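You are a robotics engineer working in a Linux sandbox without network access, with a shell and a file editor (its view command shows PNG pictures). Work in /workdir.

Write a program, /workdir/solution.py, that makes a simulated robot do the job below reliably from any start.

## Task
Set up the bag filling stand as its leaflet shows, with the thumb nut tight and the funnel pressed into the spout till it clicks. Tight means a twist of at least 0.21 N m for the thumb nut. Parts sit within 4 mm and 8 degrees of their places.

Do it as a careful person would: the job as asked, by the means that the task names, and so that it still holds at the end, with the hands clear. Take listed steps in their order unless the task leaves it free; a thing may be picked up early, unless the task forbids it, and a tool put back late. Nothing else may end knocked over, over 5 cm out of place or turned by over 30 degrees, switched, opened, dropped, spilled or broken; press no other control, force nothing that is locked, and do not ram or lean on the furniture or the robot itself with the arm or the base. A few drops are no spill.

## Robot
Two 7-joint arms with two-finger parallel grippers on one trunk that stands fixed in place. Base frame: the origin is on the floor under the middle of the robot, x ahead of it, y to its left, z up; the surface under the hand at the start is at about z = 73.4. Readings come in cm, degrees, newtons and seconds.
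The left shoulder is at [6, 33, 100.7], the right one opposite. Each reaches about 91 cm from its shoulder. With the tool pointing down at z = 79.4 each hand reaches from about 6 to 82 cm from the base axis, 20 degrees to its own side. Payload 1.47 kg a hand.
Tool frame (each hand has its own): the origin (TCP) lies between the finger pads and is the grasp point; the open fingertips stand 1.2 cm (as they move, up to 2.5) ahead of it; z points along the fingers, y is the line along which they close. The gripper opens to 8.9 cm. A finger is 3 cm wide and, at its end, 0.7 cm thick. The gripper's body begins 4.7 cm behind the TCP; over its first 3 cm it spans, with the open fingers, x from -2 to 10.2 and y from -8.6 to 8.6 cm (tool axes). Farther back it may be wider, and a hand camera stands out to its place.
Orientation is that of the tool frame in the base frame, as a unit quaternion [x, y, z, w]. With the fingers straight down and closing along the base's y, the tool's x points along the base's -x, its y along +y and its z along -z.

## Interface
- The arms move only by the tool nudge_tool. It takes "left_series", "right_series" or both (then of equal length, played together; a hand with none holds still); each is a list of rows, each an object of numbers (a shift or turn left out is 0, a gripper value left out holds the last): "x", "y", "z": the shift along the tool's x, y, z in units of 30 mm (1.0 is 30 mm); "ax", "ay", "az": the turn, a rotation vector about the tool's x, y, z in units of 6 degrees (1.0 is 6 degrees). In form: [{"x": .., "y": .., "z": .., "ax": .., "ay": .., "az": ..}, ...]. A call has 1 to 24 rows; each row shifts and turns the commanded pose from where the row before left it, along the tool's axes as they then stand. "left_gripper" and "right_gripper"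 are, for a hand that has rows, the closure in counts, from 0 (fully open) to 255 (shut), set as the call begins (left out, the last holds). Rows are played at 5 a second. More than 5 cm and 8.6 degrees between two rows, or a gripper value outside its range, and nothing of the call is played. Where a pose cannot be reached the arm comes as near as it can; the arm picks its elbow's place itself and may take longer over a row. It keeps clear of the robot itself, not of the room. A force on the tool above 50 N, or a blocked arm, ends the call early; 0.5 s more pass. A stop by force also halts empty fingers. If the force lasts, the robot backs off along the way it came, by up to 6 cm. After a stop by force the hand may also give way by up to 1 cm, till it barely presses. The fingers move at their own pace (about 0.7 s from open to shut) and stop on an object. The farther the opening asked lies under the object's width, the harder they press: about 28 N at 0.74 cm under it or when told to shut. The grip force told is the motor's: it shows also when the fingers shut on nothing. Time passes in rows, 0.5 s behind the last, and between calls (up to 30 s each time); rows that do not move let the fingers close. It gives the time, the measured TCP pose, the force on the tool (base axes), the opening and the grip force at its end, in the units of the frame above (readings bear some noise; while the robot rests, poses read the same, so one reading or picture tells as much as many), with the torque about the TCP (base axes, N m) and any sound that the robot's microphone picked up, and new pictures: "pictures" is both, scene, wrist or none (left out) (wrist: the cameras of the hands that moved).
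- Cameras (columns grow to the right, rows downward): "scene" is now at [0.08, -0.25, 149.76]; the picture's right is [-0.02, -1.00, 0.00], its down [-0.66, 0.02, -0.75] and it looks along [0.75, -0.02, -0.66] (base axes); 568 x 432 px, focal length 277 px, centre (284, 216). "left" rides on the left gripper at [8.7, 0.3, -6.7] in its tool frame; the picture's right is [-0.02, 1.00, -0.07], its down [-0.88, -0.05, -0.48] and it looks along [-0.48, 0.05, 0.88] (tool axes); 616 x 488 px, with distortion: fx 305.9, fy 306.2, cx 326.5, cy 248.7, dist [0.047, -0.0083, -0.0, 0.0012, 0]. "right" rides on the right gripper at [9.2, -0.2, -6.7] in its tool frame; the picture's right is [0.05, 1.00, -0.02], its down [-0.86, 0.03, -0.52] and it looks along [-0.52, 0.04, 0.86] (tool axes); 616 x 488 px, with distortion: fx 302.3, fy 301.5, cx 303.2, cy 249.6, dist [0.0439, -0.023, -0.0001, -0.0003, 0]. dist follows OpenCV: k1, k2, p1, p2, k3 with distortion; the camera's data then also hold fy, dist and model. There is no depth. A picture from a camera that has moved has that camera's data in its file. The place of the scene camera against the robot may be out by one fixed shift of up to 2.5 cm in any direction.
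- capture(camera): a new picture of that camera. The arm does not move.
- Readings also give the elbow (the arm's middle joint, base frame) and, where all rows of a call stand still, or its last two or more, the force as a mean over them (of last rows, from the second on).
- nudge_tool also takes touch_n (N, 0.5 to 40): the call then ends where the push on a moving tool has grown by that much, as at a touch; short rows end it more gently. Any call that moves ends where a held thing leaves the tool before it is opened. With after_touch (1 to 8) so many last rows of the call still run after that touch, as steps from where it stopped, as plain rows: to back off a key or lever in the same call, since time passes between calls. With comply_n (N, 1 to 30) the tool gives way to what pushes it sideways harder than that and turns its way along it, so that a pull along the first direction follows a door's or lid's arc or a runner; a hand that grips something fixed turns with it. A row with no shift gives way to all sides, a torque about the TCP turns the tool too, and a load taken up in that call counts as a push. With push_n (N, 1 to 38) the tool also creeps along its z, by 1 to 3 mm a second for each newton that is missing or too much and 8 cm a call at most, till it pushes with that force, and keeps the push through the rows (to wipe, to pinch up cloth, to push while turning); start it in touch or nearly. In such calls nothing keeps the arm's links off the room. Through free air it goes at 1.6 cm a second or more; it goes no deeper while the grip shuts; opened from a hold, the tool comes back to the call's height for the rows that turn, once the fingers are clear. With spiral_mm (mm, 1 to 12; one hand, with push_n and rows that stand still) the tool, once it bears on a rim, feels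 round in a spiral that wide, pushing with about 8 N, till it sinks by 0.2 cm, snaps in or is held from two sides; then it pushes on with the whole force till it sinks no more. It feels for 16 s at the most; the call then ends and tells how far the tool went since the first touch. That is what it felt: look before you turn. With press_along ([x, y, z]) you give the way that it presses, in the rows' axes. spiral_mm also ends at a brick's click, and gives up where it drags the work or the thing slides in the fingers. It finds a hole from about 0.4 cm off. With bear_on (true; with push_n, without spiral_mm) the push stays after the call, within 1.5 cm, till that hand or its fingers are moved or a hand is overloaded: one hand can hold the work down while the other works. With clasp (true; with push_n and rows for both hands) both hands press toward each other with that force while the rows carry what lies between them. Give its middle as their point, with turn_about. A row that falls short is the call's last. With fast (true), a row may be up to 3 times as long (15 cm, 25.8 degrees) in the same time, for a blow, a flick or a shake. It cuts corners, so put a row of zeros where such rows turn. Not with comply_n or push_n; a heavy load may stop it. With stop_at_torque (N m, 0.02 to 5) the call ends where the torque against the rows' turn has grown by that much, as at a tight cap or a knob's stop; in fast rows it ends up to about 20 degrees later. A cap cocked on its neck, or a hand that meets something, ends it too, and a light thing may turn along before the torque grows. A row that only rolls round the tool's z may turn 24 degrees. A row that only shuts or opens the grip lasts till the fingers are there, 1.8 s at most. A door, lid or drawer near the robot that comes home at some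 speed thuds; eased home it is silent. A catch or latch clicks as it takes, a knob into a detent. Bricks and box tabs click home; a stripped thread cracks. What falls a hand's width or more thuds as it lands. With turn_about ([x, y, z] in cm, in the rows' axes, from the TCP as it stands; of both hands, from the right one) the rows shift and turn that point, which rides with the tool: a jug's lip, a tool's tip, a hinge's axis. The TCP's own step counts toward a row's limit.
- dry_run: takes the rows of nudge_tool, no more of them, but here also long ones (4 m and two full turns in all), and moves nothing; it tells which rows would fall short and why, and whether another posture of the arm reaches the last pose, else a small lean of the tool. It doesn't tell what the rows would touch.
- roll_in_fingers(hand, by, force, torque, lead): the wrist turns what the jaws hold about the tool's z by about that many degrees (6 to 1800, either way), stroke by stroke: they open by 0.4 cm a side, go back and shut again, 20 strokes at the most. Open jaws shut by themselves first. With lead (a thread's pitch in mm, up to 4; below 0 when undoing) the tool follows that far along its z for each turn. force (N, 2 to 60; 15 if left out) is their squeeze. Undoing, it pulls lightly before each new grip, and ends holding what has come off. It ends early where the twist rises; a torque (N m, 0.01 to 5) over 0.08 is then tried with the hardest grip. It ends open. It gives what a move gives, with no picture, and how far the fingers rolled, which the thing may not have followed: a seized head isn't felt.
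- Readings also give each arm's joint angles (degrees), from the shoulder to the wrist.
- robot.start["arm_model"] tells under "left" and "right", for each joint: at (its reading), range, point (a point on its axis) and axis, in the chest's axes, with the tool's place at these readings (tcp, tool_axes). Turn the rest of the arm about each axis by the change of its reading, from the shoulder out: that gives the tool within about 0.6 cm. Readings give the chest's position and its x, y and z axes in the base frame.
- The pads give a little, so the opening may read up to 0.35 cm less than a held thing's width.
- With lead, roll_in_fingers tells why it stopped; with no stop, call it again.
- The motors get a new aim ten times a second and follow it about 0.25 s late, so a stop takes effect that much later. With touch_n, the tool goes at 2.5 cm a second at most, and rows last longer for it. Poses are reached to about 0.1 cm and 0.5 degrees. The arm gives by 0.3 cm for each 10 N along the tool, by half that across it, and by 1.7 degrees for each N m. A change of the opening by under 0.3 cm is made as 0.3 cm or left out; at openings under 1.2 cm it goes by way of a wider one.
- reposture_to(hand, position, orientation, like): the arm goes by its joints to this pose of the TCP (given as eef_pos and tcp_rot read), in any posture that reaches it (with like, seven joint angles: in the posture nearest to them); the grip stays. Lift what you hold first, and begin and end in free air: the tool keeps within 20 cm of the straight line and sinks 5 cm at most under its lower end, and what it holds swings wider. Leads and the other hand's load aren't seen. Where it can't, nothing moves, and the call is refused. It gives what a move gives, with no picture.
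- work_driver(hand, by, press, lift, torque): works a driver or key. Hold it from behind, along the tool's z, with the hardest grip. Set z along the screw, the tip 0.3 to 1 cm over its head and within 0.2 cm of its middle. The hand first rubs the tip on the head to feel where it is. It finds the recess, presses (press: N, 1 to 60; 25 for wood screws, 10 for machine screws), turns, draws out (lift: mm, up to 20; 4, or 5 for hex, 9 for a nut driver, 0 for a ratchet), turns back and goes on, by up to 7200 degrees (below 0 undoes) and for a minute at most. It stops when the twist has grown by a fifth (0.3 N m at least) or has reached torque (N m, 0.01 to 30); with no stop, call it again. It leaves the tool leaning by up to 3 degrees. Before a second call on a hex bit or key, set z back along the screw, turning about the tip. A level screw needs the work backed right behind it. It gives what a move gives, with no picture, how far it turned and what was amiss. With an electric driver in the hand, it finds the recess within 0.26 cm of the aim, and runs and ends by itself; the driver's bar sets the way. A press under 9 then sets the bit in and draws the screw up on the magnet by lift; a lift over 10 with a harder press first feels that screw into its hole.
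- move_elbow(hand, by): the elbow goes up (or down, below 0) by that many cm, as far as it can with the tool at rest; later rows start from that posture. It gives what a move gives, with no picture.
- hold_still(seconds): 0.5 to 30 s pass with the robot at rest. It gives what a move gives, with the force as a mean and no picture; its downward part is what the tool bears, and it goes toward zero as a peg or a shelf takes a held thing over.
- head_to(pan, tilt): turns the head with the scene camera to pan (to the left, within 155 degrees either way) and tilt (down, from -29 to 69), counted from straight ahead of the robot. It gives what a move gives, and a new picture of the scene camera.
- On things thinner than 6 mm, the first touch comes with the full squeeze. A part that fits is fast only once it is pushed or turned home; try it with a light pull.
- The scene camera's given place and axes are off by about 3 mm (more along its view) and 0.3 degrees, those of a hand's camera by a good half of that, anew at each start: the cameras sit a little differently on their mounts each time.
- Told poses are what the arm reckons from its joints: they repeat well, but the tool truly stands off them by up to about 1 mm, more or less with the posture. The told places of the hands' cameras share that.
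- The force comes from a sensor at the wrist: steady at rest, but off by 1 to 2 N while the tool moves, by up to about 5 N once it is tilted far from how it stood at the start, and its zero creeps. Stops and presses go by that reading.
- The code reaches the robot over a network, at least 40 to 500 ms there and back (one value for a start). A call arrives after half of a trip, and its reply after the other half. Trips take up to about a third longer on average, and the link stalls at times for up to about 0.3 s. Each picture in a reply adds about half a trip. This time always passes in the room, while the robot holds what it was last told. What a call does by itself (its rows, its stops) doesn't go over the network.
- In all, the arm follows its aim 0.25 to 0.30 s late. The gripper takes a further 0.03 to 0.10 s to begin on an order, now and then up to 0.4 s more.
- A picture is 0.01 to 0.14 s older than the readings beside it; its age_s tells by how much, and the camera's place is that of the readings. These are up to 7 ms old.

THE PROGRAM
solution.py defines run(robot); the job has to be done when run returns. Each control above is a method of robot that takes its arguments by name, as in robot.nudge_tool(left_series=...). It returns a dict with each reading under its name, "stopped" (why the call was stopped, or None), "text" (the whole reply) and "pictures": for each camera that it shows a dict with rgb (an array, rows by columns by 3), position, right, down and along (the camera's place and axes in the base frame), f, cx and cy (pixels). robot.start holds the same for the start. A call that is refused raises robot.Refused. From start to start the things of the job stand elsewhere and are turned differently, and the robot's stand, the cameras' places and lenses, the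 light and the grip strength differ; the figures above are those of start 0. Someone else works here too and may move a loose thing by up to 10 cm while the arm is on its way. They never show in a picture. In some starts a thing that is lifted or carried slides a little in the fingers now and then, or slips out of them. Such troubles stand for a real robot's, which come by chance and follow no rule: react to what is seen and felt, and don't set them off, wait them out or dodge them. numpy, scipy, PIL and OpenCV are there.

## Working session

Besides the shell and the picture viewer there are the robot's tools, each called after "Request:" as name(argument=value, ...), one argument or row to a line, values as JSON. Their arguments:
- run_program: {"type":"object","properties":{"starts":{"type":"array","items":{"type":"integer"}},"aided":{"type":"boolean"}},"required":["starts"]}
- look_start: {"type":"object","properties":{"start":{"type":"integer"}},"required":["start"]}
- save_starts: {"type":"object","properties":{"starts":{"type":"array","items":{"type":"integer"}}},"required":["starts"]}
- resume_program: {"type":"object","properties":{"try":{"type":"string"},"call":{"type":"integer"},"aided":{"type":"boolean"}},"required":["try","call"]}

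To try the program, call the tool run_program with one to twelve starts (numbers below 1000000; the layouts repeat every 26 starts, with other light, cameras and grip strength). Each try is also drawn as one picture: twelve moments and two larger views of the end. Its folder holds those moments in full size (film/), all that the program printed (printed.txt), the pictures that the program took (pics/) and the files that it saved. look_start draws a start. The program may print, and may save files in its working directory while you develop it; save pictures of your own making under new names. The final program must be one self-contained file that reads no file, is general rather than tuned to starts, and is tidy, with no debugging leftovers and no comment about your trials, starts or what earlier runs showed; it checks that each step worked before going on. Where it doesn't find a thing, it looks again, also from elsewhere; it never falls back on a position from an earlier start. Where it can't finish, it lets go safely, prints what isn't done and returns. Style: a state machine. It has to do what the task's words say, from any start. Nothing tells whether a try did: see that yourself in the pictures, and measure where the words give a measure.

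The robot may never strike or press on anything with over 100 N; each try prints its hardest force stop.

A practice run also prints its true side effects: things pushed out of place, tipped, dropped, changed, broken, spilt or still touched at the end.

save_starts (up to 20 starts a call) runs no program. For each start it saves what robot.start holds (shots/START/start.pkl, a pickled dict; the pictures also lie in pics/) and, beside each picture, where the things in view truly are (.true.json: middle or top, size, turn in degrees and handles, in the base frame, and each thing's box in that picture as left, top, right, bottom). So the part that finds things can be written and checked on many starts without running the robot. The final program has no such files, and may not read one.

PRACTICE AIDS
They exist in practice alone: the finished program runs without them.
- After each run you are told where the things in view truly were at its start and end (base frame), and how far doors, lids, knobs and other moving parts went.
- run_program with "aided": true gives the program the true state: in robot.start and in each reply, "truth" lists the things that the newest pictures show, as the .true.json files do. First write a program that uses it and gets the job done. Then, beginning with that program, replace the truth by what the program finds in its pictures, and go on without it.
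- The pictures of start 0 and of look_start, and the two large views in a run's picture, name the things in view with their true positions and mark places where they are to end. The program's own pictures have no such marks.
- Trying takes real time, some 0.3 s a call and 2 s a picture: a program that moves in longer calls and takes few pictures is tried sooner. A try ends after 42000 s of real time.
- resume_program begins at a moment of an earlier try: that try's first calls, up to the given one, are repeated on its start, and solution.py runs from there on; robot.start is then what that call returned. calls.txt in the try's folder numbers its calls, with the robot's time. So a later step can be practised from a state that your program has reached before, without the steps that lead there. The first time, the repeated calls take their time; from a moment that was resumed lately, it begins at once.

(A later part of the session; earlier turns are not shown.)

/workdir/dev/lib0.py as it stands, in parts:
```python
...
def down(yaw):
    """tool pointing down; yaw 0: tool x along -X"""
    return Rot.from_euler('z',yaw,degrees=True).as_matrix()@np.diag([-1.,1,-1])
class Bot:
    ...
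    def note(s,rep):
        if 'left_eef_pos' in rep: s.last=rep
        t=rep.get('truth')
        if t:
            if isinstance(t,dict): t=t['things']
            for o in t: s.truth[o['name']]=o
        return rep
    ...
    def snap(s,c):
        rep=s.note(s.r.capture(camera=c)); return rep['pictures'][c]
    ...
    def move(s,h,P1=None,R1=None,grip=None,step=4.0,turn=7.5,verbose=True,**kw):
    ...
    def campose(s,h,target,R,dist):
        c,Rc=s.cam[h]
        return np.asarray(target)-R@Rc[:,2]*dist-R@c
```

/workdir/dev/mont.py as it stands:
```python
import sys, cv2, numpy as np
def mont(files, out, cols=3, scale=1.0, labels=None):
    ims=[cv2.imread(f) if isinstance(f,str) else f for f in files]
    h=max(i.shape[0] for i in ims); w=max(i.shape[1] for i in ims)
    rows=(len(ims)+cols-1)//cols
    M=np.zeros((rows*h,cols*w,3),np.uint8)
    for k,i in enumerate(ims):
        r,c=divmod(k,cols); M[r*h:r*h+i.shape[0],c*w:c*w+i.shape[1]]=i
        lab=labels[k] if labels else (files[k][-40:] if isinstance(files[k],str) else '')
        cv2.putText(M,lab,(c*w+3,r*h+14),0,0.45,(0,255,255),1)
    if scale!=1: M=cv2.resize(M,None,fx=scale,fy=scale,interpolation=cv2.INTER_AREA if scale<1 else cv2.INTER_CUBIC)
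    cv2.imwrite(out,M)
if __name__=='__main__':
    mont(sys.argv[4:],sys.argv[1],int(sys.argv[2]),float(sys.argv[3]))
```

View /workdir/dev/m.png

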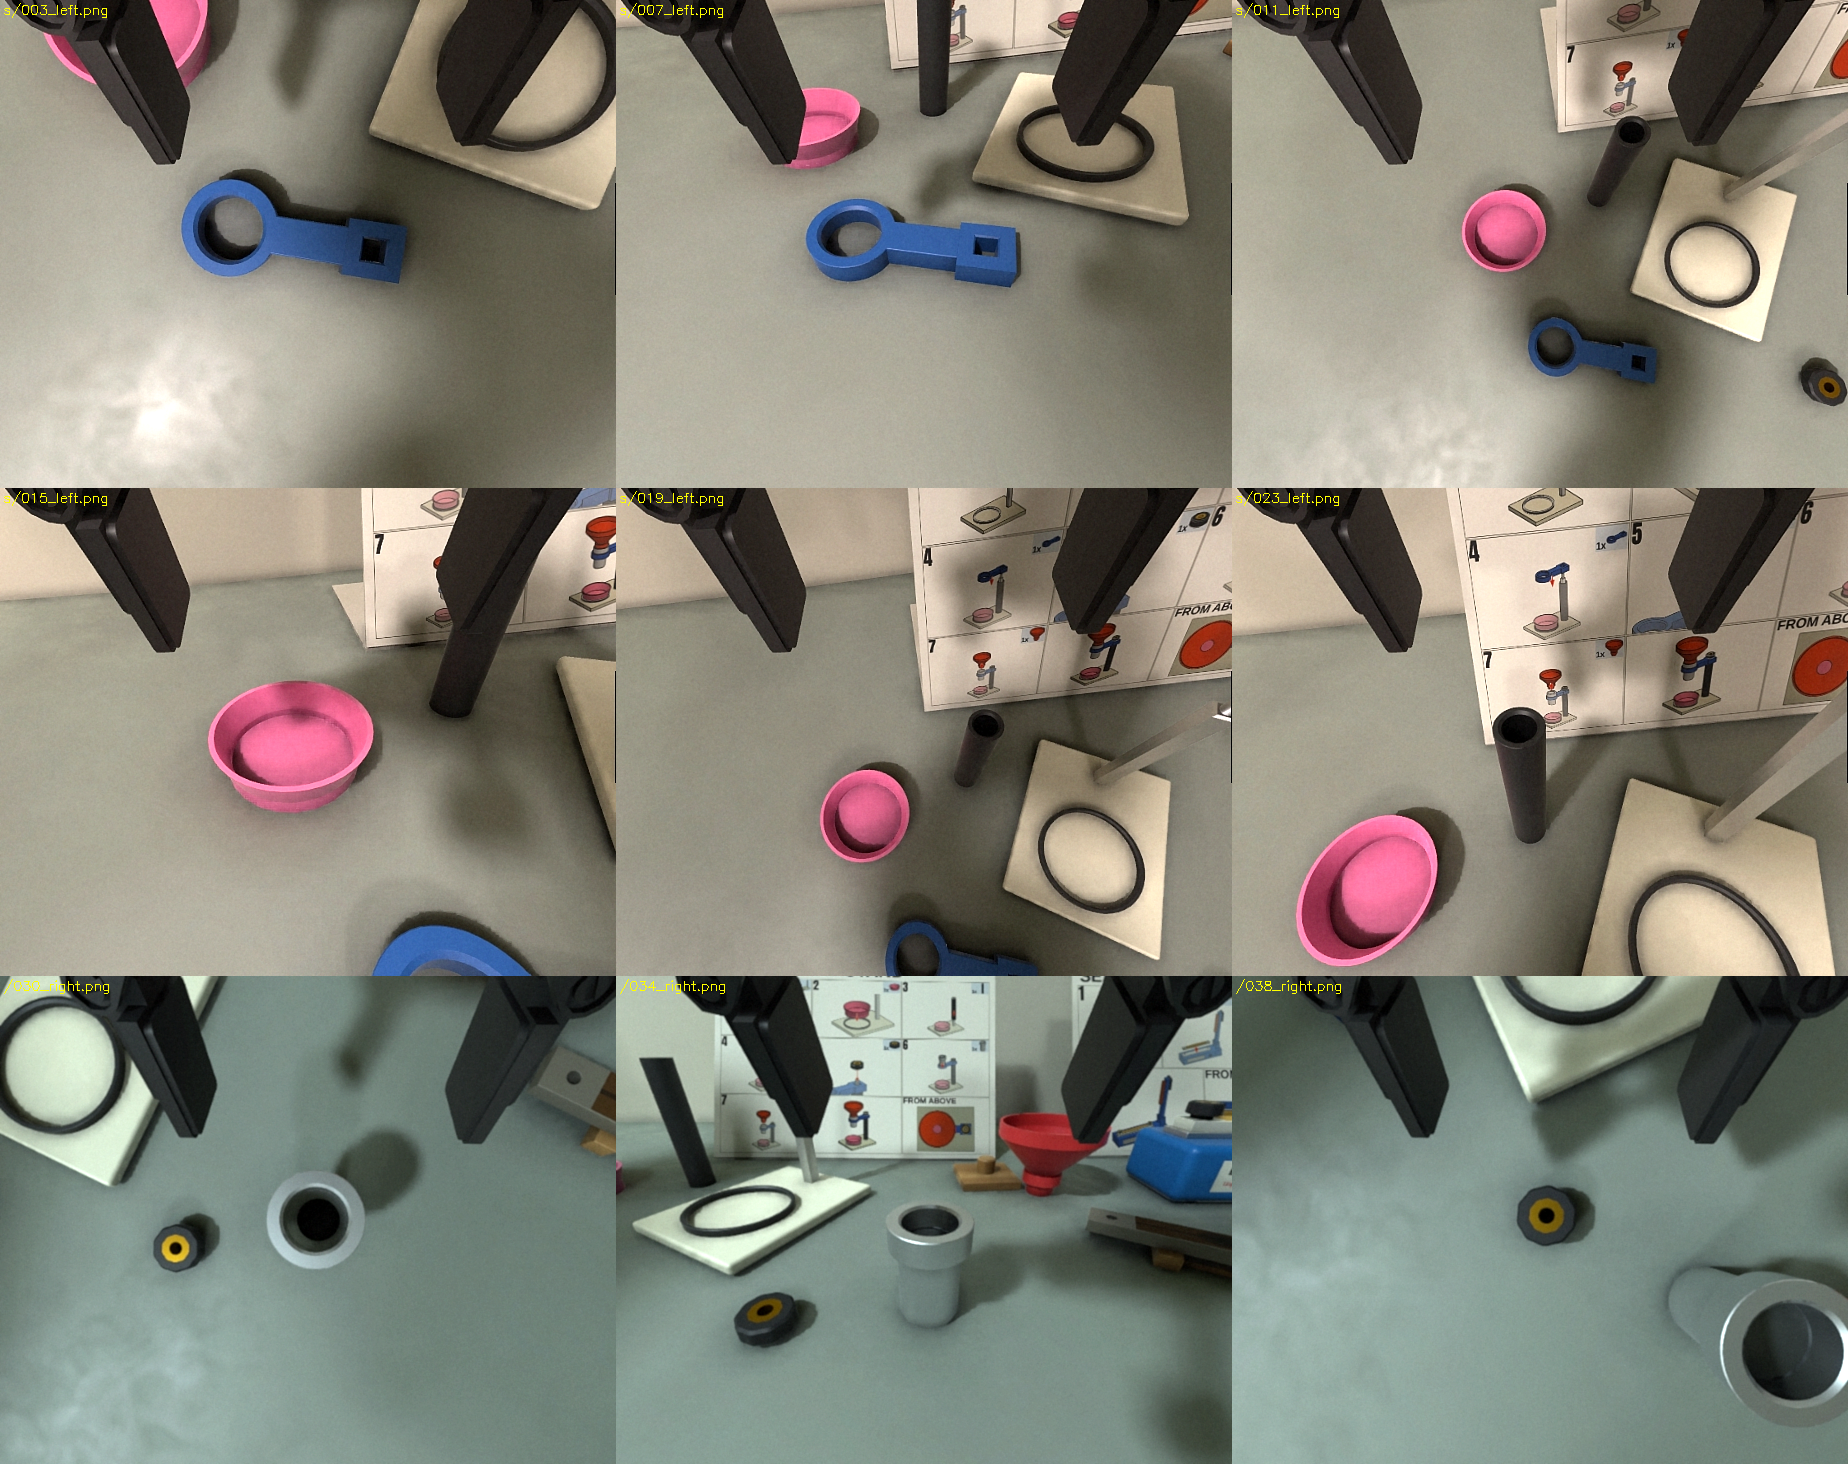

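View /workdir/dev/m2.png

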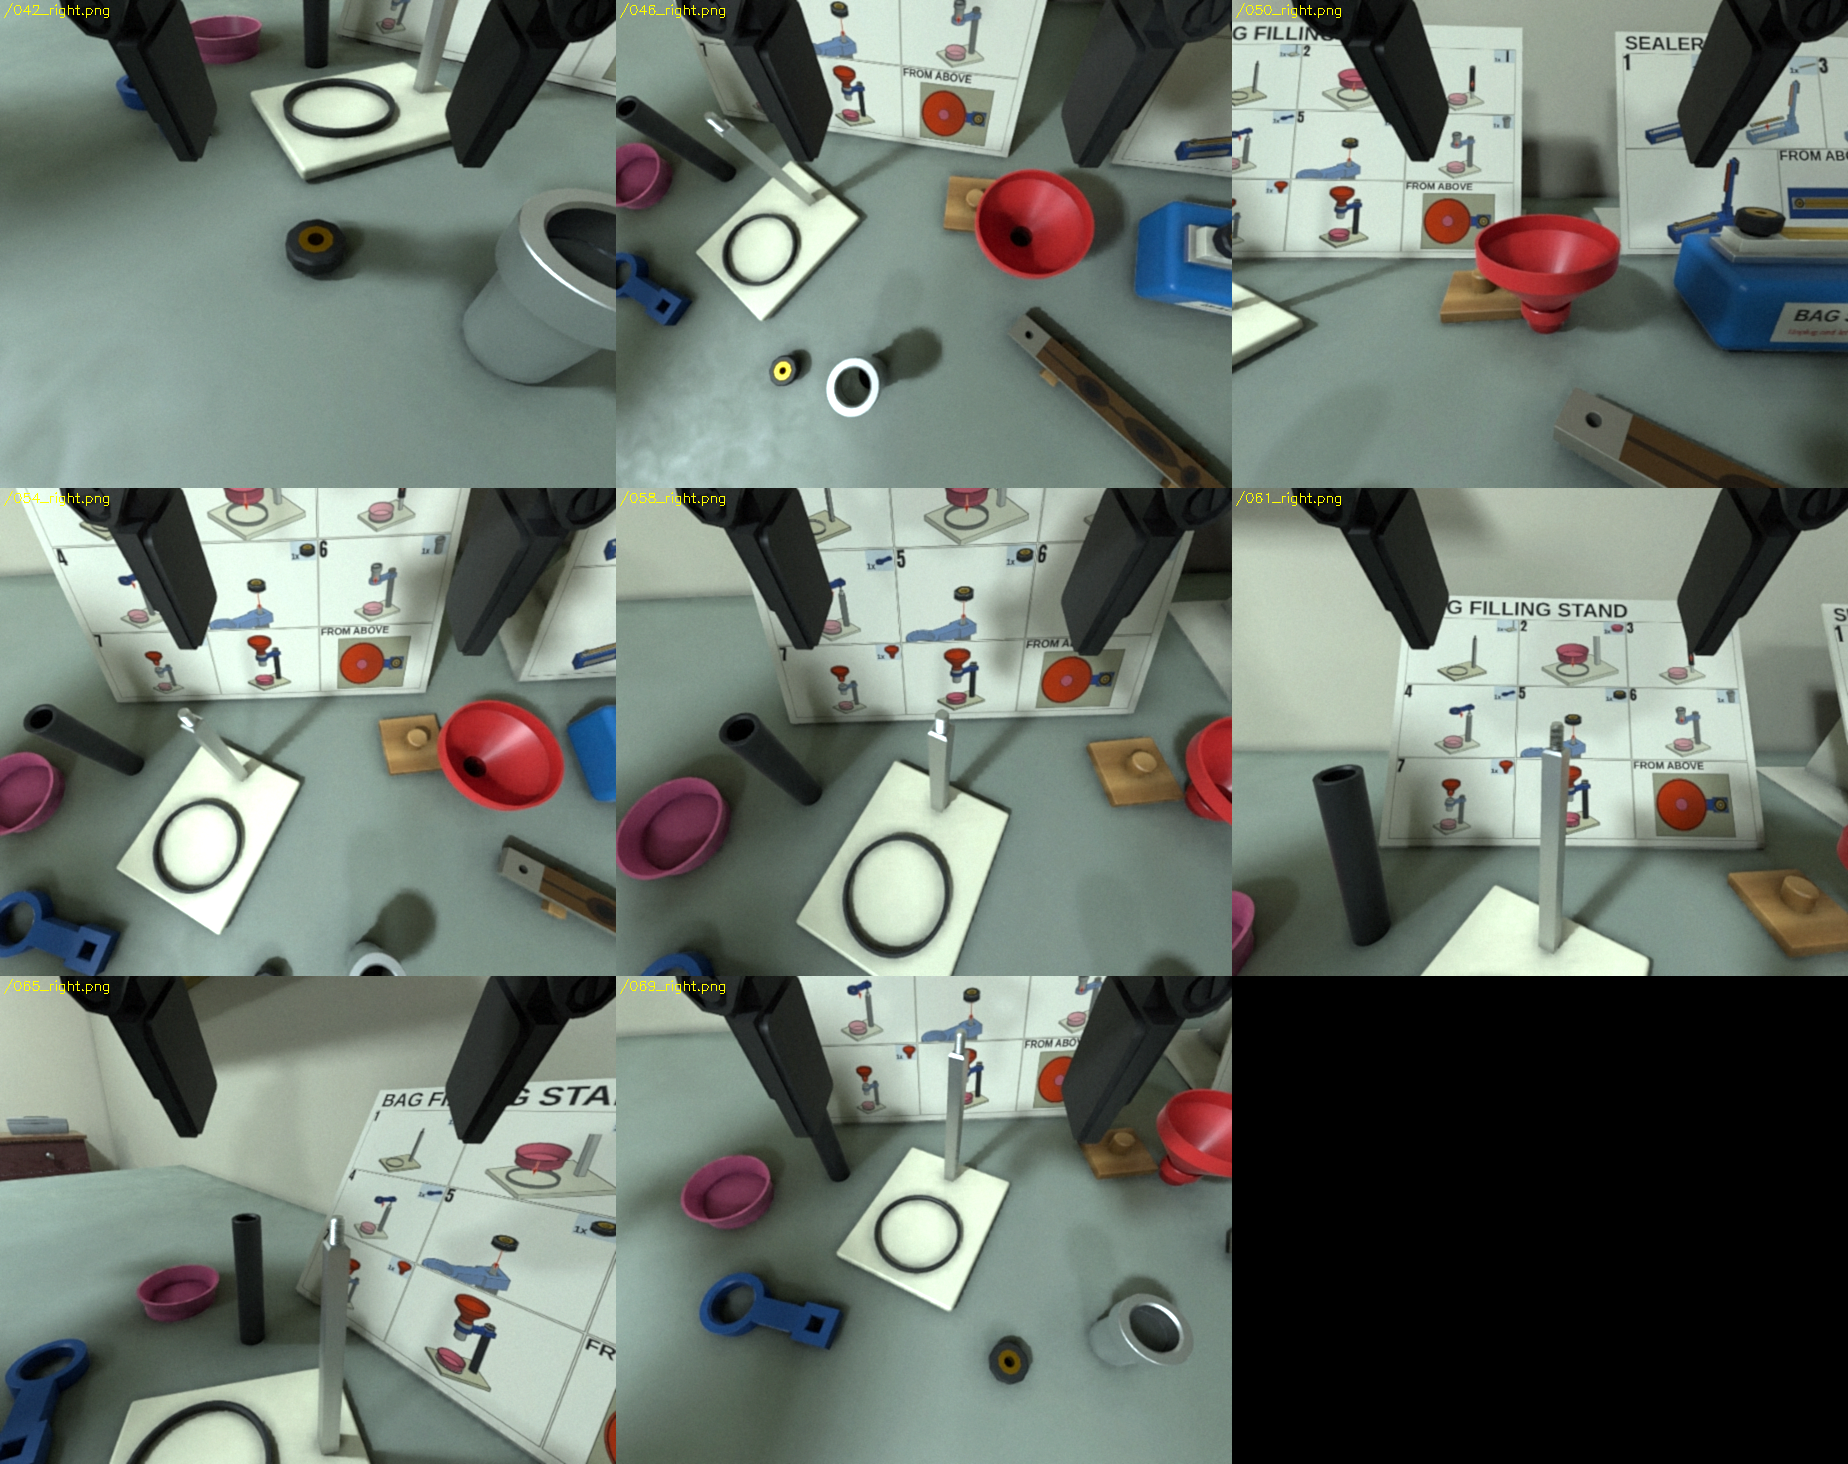

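```bash
cd /workdir; cat > dev/geo.py <<'E'
import json, cv2, numpy as np
def load(f):
    f=f.replace('.png','')
    d=json.load(open(f+'.json')); d={k:(np.array(v,float) if isinstance(v,list) else v) for k,v in d.items()}
    d['rgb']=cv2.imread(f+'.png')[:,:,::-1].copy(); return d
def proj(p,X):
    X=np.asarray(X,float); q=(X-p['position'])@np.array([p['right'],p['down'],p['along']]).T
    x=q[...,0]/q[...,2]; y=q[...,1]/q[...,2]
    k1,k2,p1,p2,k3=p.get('dist',np.zeros(5)); r2=x*x+y*y; s=1+r2*(k1+r2*(k2+r2*k3))
    xd=x*s+2*p1*x*y+p2*(r2+2*x*x); yd=y*s+p1*(r2+2*y*y)+2*p2*x*y
    return np.stack([p['f']*xd+p['cx'],p.get('fy',p['f'])*yd+p['cy']],-1)
def plane(p,o,eu,ev,u0,u1,v0,v1,ppc=60,gain=2.0,grid=True):
    u=np.arange(u0,u1,1/ppc); v=np.arange(v1,v0,-1/ppc)
    U,V=np.meshgrid(u,v); X=np.asarray(o)+U[...,None]*eu+V[...,None]*ev
    m=proj(p,X).astype(np.float32)
    im=cv2.remap(p['rgb'][:,:,::-1],m[...,0],m[...,1],cv2.INTER_CUBIC)
    im=(255*np.clip(im/255.*gain,0,1)**0.7).astype(np.uint8)
    if grid:
        for a in range(int(np.ceil(u0)),int(u1)+1):
            for b in range(int(np.ceil(v0)),int(v1)+1):
                cv2.drawMarker(im,(int(round((a-u0)*ppc)),int(round((v1-b)*ppc))),(0,255,0) if a and b else (0,255,255),cv2.MARKER_CROSS,7,1)
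    return im
def top(p,c,yaw,hu,hv,**k):
    a=np.radians(yaw); return plane(p,c,np.array([np.cos(a),np.sin(a),0]),np.array([-np.sin(a),np.cos(a),0]),-hu,hu,-hv,hv,**k)
def side(p,c,hu,v0,v1,**k):
    d=np.asarray(c)-p['position']; d[2]=0; d/=np.linalg.norm(d)
    return plane(p,c,np.array([d[1],-d[0],0]),np.array([0,0,1.]),-hu,hu,v0,v1,**k)
E
python3 - <<'E'
import sys; sys.path.insert(0,'dev')
from geo import *
from mont import mont
L=lambda n: load('runs/004_start0/pics/'+n)
ims=[top(L('003_left'),[53,7.8,74.93],168+90,6.5,3.5,ppc=60),
 top(L('058_right'),[63.4,-5.7,74.4],-114+90,8.6,7,ppc=32),
 np.hstack([top(L('030_right'),[52,-21.5,79.7],0,3,3.5),top(L('038_right'),[49.9,-12.7,74.8],109,2,2.1,ppc=100)[:420]]),
 np.hstack([top(L('023_left'),[69.5,5.2,86.3],0,2,2.1,ppc=100,gain=3)[:420],top(L('015_left'),[65.5,15.8,75.9],0,4.8,5.25,ppc=40)[:420]])]
mont(ims,'dev/m.png',2)
E
```

```text
(no output)
```

View /workdir/dev/m.png

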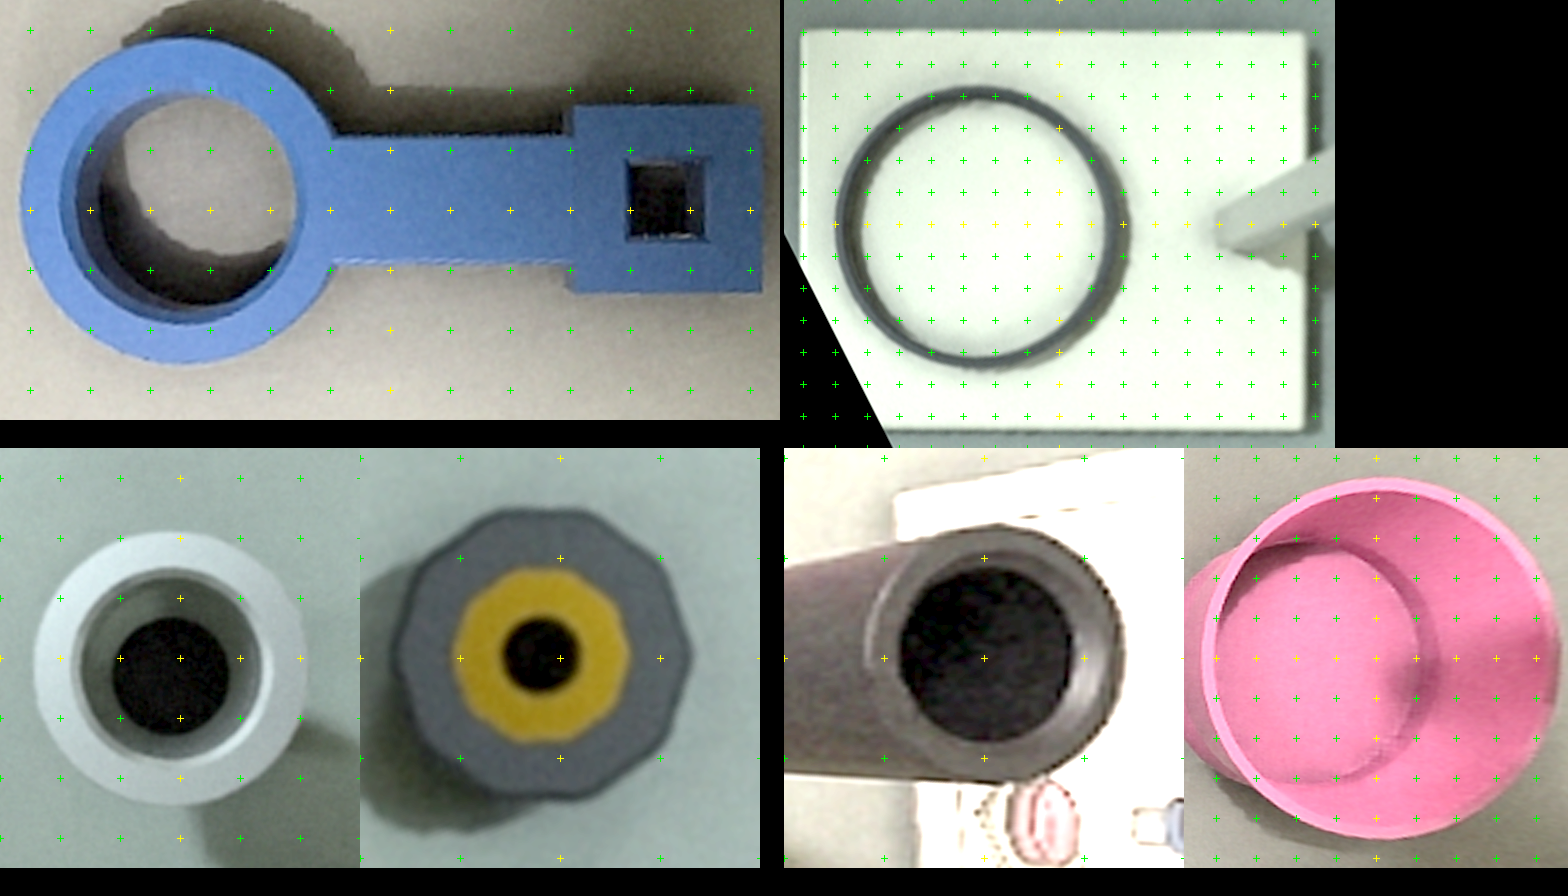

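```bash
cd /workdir; python3 - <<'E'
import sys; sys.path.insert(0,'dev')
from geo import *
from mont import mont
L=lambda n: load('runs/004_start0/pics/'+n)
a=np.radians(-24); post=np.array([63.4,-5.7,73.4])+5.3*np.array([np.cos(a),np.sin(a),0])
r1=np.hstack([side(L('034_right'),[52,-21.5,73.4],3,-1.5,9)[:630],side(L('050_right'),[70.2,-33,73.4],6,-1,9.5)[:630],side(L('061_right'),post,1.5,12,18.3,ppc=100,gain=1.5)[:630],side(L('065_right'),post,1.5,12,18.3,ppc=100,gain=1.5)[:630]])
r2=np.hstack([side(L('015_left'),[65.5,15.8,73.4],5.5,-4,6)[:600],side(L('042_right'),[49.9,-12.7,73.4],2,-2.5,3.5,ppc=100,gain=3)[:600],side(L('042_right'),[65.5,15.8,73.4],5,-4,6)[:600]])
mont([r1,r2],'dev/m.png',1)
E
```

```text
(no output)
```

View /workdir/dev/m.png

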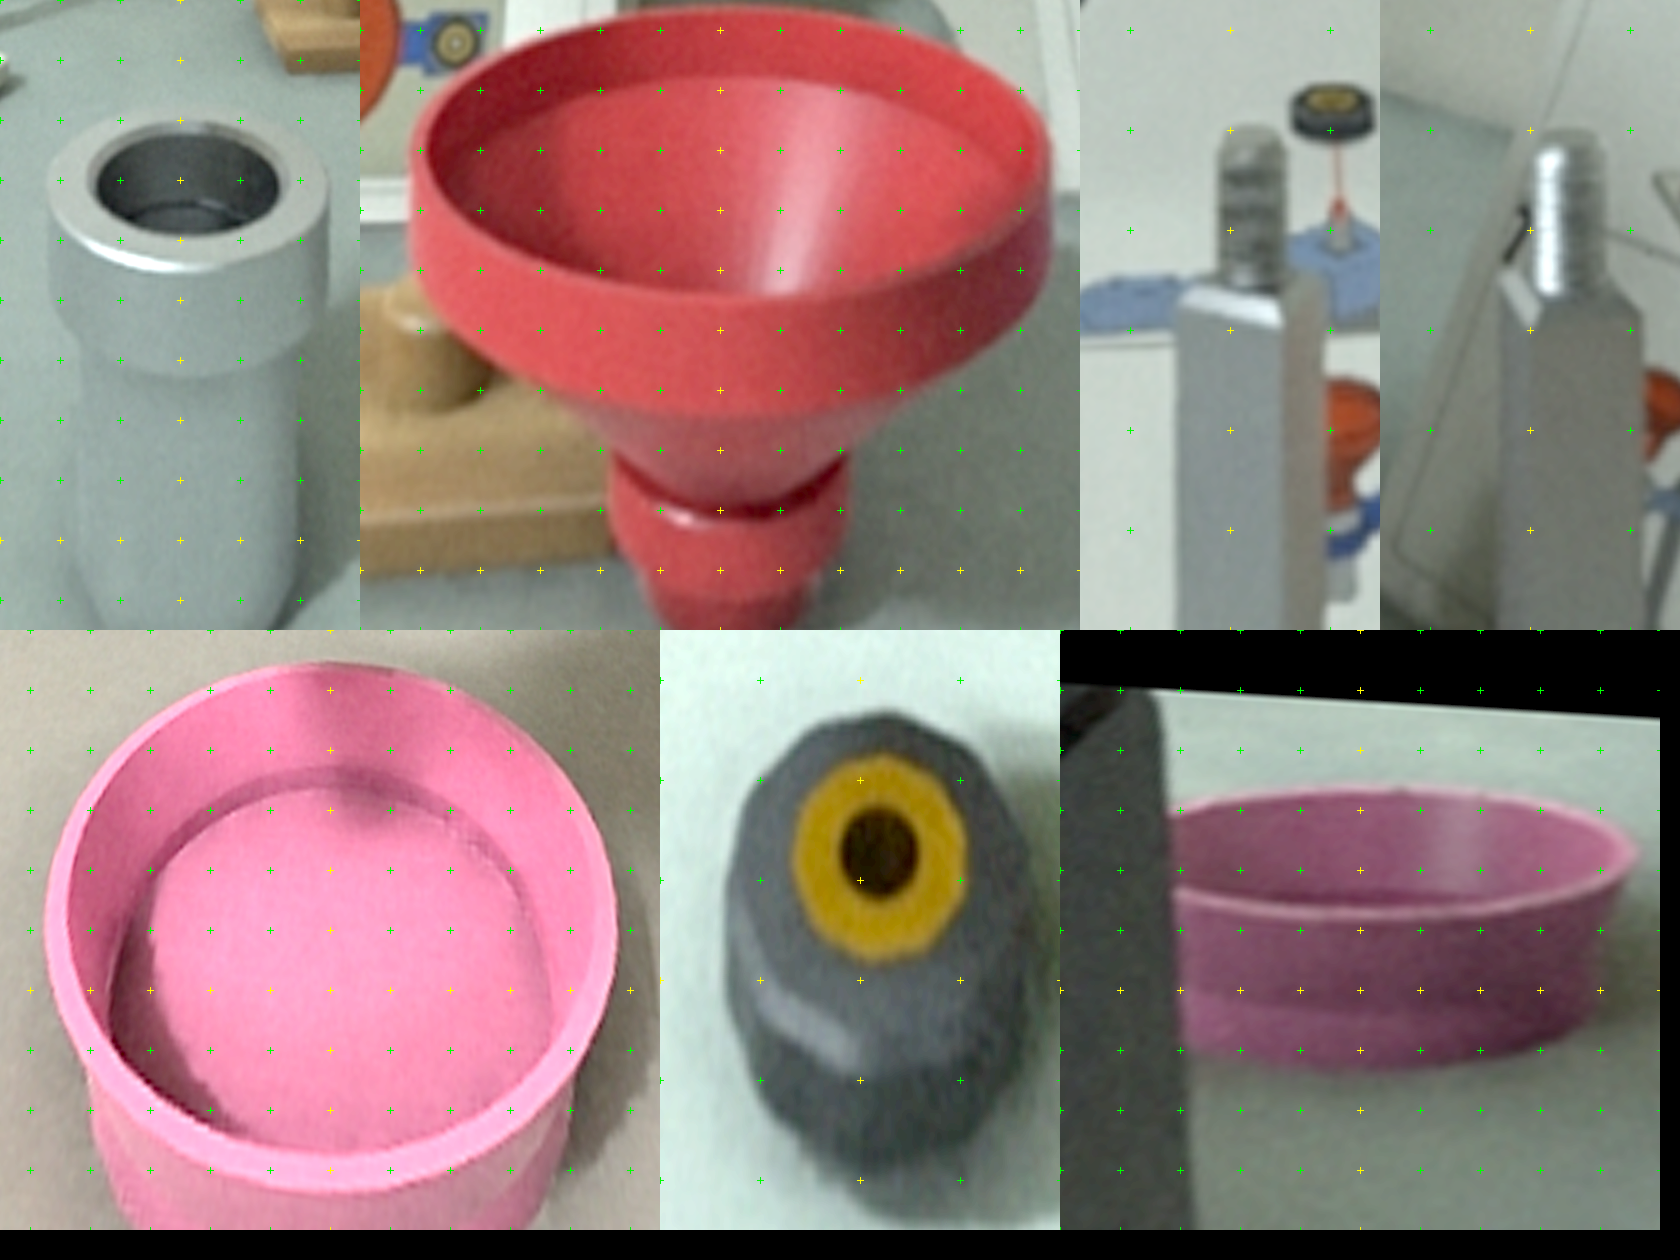

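```bash
cd /workdir; cat > solution.py <<'E'
import sys; sys.path.insert(0,'/workdir/dev')
from lib0 import *
def extra(rep): return {k:v for k,v in rep.items() if not k.startswith(('left_','right_','chest','head')) and k not in('text','truth','pictures')}
def run(robot):
    b=Bot(robot); t0=time.time()
    def tilt(a,yaw=0): return Rot.from_euler('z',yaw,degrees=True).as_matrix()@Rot.from_euler('y',-a,degrees=True).as_matrix()@down(0)
    h='left'
    b.move(h,[42,25,78],down(0))
    for g in (0,60,120,160,200,230,255):
        b.move(h,[42,25,77],grip=g,verbose=False)
        rep=b.move(h,[42,25,73.5],step=0.15,touch_n=2,verbose=False)
        r2=b.note(robot.hold_still(seconds=0.5))
        print(g,rep['left_width'],rep['left_grip_force'],rep['left_eef_pos'],rep['left_ft_force'],r2['left_eef_pos'],r2['left_ft_force'],extra(rep))
    b.move(h,[45,15,100],grip=0)
    print('real',time.time()-t0)
    R=tilt(60,90); P=b.campose('right',[45,15,108],R,38)
    t0=time.time()
    rep=b.note(robot.reposture_to(hand='right',position=P.tolist(),orientation=Rot.from_matrix(R).as_quat().tolist())); print(extra(rep),rep['right_joint angles'],rep['right_eef_pos'],P,time.time()-t0)
    b.snap('right')
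    b.move(h,R1=down(-90) if 'fall' not in robot.dry_run(left_series=[dict(az=15)])['text'] else down(90))
    t0=time.time(); b.snap('right'); print('pic',time.time()-t0)
    for g in (120,200,255):
        b.move(h,grip=g,pictures='wrist'); b.snap('right')
E
```

```text
(no output)
```

Request:
run_program(
  starts=[0],
  aided=true,
)

```text
start 0: the program ran to its end; ended at 52 s after 34 calls; force stops 0; side effects: none; picture: runs/005_start0/film.png
truly, at the start (base frame, cm): spill dish middle [65.5, 15.8, 74.7], turned 63.0 degrees; spacer sleeve middle [69.5, 5.2, 79.9], turned -119.0 degrees; ring arm middle [53.0, 7.8, 74.2], turned 168.0 degrees; bag spout middle [52.0, -21.5, 76.6], turned 6.0 degrees; thumb nut middle [49.9, -12.7, 74.1], turned 109.0 degrees; filling funnel middle [70.2, -33.0, 77.2], turned -30.0 degrees; terminal nut middle [72.0, -48.2, 82.1], turned -87.0 degrees; funnel rest middle [73.2, -27.3, 74.8], turned -81.0 degrees; burnt bar middle [55.8, -45.4, 75.1], turned -117.0 degrees; bar rest middle [55.8, -45.4, 74.0], turned -117.0 degrees; filling stand base middle [63.4, -5.7, 81.9], turned -114.0 degrees; new bar middle [72.6, -58.9, 80.8], turned -87.0 degrees; filling stand leaflet middle [87.8, -9.5, 85.7], turned -86.0 degrees; bag sealer middle [72.5, -62.7, 79.6], turned -87.0 degrees
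truly, at the end (base frame, cm): spill dish middle [65.5, 15.8, 74.7], turned 63.0 degrees; spacer sleeve middle [69.5, 5.2, 79.9], turned -119.0 degrees; ring arm middle [53.0, 7.8, 74.2], turned 168.0 degrees; bag spout middle [52.0, -21.5, 76.6], turned 6.0 degrees; thumb nut middle [49.9, -12.7, 74.1], turned 109.0 degrees; filling funnel middle [70.2, -33.0, 77.2], turned -30.0 degrees; filling stand base middle [63.4, -5.7, 81.9], turned -114.0 degrees
ped': "stopped in row 9 (left hand): the force on the tool changed by as much as was asked; the commanded pose now lies on the row's line, as far along as the tool got", 't': 27.4, "left joints allow a turn about the tool's z of": [0.0, -360.0], 'stopped in row 9 (left hand)': "the force on the tool changed by as much as was asked; the commanded pose now lies on the row's line, as far along as the tool got"}
230 0.84 0.1 [41.96, 25.05, 75.92] [0.1, 0.2, -0.2] [41.97, 25.05, 75.93] [0.1, 0.1, -0.2] {'stopped': "stopped in row 9 (left hand): the force on the tool changed by as much as was asked; the commanded pose now lies on the row's line, as far along as the tool got", 't': 32.2, "left joints allow a turn about the tool's z of": [0.0, -360.0], 'stopped in row 9 (left hand)': "the force on the tool changed by as much as was asked; the commanded pose now lies on the row's line, as far along as the tool got"}
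255 0.0 22.5 [42.02, 24.96, 75.82] [0.0, 0.0, -0.2] [42.02, 24.96, 75.82] [0.1, 0.1, -0.2] {'stopped': "stopped in row 10 (left hand): the force on the tool changed by as much as was asked; the commanded pose now lies on the row's line, as far along as the tool got", 't': 37.0, "left joints allow a turn about the tool's z of": [0.0, -360.0], 'stopped in row 10 (left hand)': "the force on the tool changed by as much as was asked; the commanded pose now lies on the row's line, as far along as the tool got"}
move left [ 45.  15. 100.] err [-0.15  0.02  0.02] 0.16 F [0.2, 0.2, -0.4] T [-0.03, 0.03, 0.0] w 8.87 0.0 stop None t 40.1 [42.3, -9.5, -16.4, 121.3, -2.8, 67.9, -152.7] {}
real 30.153788328170776
{'stopped': None, 't': 45.3} [-1.3, -13.4, 1.3, 122.9, 61.9, 80.5, 72.6] [46.49, -12.59, 112.08] [ 46.474      -12.54763568 112.07677184] 3.653576374053955
move left [44.86 15.06 99.99] err [ 0.06 -0.04  0.  ] 0.16 F [-0.1, 0.1, -0.2] T [-0.01, -0.01, -0.01] w 8.87 0.0 stop None t 48.4 [34.5, -9.1, -9.1, 121.2, -1.5, 67.7, -64.0] {}
pic 0.9456884860992432
move left [44.92 15.02 99.99] err [0. 0. 0.] 0.00 F [0.0, 0.0, -0.2] T [-0.01, 0.0, -0.01] w 4.67 0.1 stop None t 49.7 [34.5, -9.1, -9.1, 121.2, -1.5, 67.7, -64.1] {}
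move left [44.92 15.02 99.99] err [0. 0. 0.] 0.00 F [-0.2, 0.1, -0.2] T [-0.01, -0.03, 0.0] w 1.88 0.0 stop None t 51.0 [34.5, -9.1, -9.1, 121.2, -1.5, 67.7, -64.1] {}
move left [44.92 15.02 99.99] err [-0.01  0.    0.  ] 0.00 F [-0.1, 0.1, -0.3] T [-0.01, -0.01, 0.0] w 0.0 22.9 stop None t 52.3 [34.5, -9.1, -9.1, 121.2, -1.5, 67.7, -64.1] {}
```

```bash
cd /workdir; head -9 runs/005_start0/printed.txt | cut -c1-400; ls runs/005_start0/pics/*.png
```

```text
move left [42. 25. 78.] err [ 0.02 -0.06 -0.03] 0.20 F [-0.1, -0.3, 0.0] T [0.03, 0.01, 0.01] w 8.87 0.0 stop None t 2.0 [69.1, 5.9, -55.0, 149.5, 10.3, 27.6, -174.8] {}
0 8.87 0.0 [42.05, 25.04, 74.64] [0.2, 0.1, -0.1] [42.05, 25.06, 74.64] [0.1, 0.1, 0.0] {'stopped': "stopped in row 18 (left hand): the force on the tool changed by as much as was asked; the commanded pose now lies on the row's line, as far along as the tool got", 't': 7.0, "left joints allow a turn about the tool's z of": [0.0, -360.0], 'stopped in row 18 (left hand)': "the force on the tool chan
60 6.79 0.0 [41.98, 25.02, 75.34] [0.1, 0.1, -0.1] [41.98, 25.02, 75.34] [0.0, 0.1, 0.1] {'stopped': "stopped in row 14 (left hand): the force on the tool changed by as much as was asked; the commanded pose now lies on the row's line, as far along as the tool got", 't': 12.7, "left joints allow a turn about the tool's z of": [0.0, -360.0], 'stopped in row 14 (left hand)': "the force on the tool ch
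120 4.73 0.1 [42.01, 24.96, 75.74] [0.1, 0.2, -0.1] [42.01, 24.96, 75.75] [0.0, 0.2, -0.2] {'stopped': "stopped in row 10 (left hand): the force on the tool changed by as much as was asked; the commanded pose now lies on the row's line, as far along as the tool got", 't': 17.7, "left joints allow a turn about the tool's z of": [0.0, -360.0], 'stopped in row 10 (left hand)': "the force on the tool 
160 3.31 0.1 [42.0, 24.95, 75.9] [0.1, 0.2, -0.1] [42.0, 24.95, 75.9] [0.1, 0.2, 0.0] {'stopped': "stopped in row 10 (left hand): the force on the tool changed by as much as was asked; the commanded pose now lies on the row's line, as far along as the tool got", 't': 22.6, "left joints allow a turn about the tool's z of": [0.0, -360.0], 'stopped in row 10 (left hand)': "the force on the tool chang
200 1.91 0.1 [42.01, 25.02, 75.94] [0.0, 0.2, -0.1] [42.01, 25.02, 75.95] [0.0, 0.2, 0.0] {'stopped': "stopped in row 9 (left hand): the force on the tool changed by as much as was asked; the commanded pose now lies on the row's line, as far along as the tool got", 't': 27.4, "left joints allow a turn about the tool's z of": [0.0, -360.0], 'stopped in row 9 (left hand)': "the force on the tool cha
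230 0.84 0.1 [41.96, 25.05, 75.92] [0.1, 0.2, -0.2] [41.97, 25.05, 75.93] [0.1, 0.1, -0.2] {'stopped': "stopped in row 9 (left hand): the force on the tool changed by as much as was asked; the commanded pose now lies on the row's line, as far along as the tool got", 't': 32.2, "left joints allow a turn about the tool's z of": [0.0, -360.0], 'stopped in row 9 (left hand)': "the force on the tool ch
255 0.0 22.5 [42.02, 24.96, 75.82] [0.0, 0.0, -0.2] [42.02, 24.96, 75.82] [0.1, 0.1, -0.2] {'stopped': "stopped in row 10 (left hand): the force on the tool changed by as much as was asked; the commanded pose now lies on the row's line, as far along as the tool got", 't': 37.0, "left joints allow a turn about the tool's z of": [0.0, -360.0], 'stopped in row 10 (left hand)': "the force on the tool 
move left [ 45.  15. 100.] err [-0.15  0.02  0.02] 0.16 F [0.2, 0.2, -0.4] T [-0.03, 0.03, 0.0] w 8.87 0.0 stop None t 40.1 [42.3, -9.5, -16.4, 121.3, -2.8, 67.9, -152.7] {}
runs/005_start0/pics/000_left.png
runs/005_start0/pics/000_right.png
runs/005_start0/pics/000_scene.png
runs/005_start0/pics/032_right.png
runs/005_start0/pics/035_right.png
runs/005_start0/pics/036_left.png
runs/005_start0/pics/037_right.png
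runs/005_start0/pics/038_left.png
runs/005_start0/pics/040_right.png
runs/005_start0/pics/041_left.png
runs/005_start0/pics/042_right.png
```

```bash
cd /workdir; python3 - <<'E'
import sys; sys.path.insert(0,'dev')
from geo import *
from mont import mont
L=lambda n: load('runs/005_start0/pics/'+n)
ims=[plane(L(n),[44.9,15.03,100],np.array([1.,0,0]),np.array([0,0,1.]),-13 if n=='032_right' else -10,10,-4,20,ppc=22,gain=1.6) for n in('032_right','035_right','037_right','042_right')]
r2=np.hstack([(255*np.clip(L(n)['rgb'][::-1,::-1,::-1]/255*2,0,1)**0.7).astype(np.uint8)[:300] for n in('036_left','038_left','041_left')])
mont([np.hstack(ims),r2],'dev/m.png',1)
E
```

```text
(no output)
```

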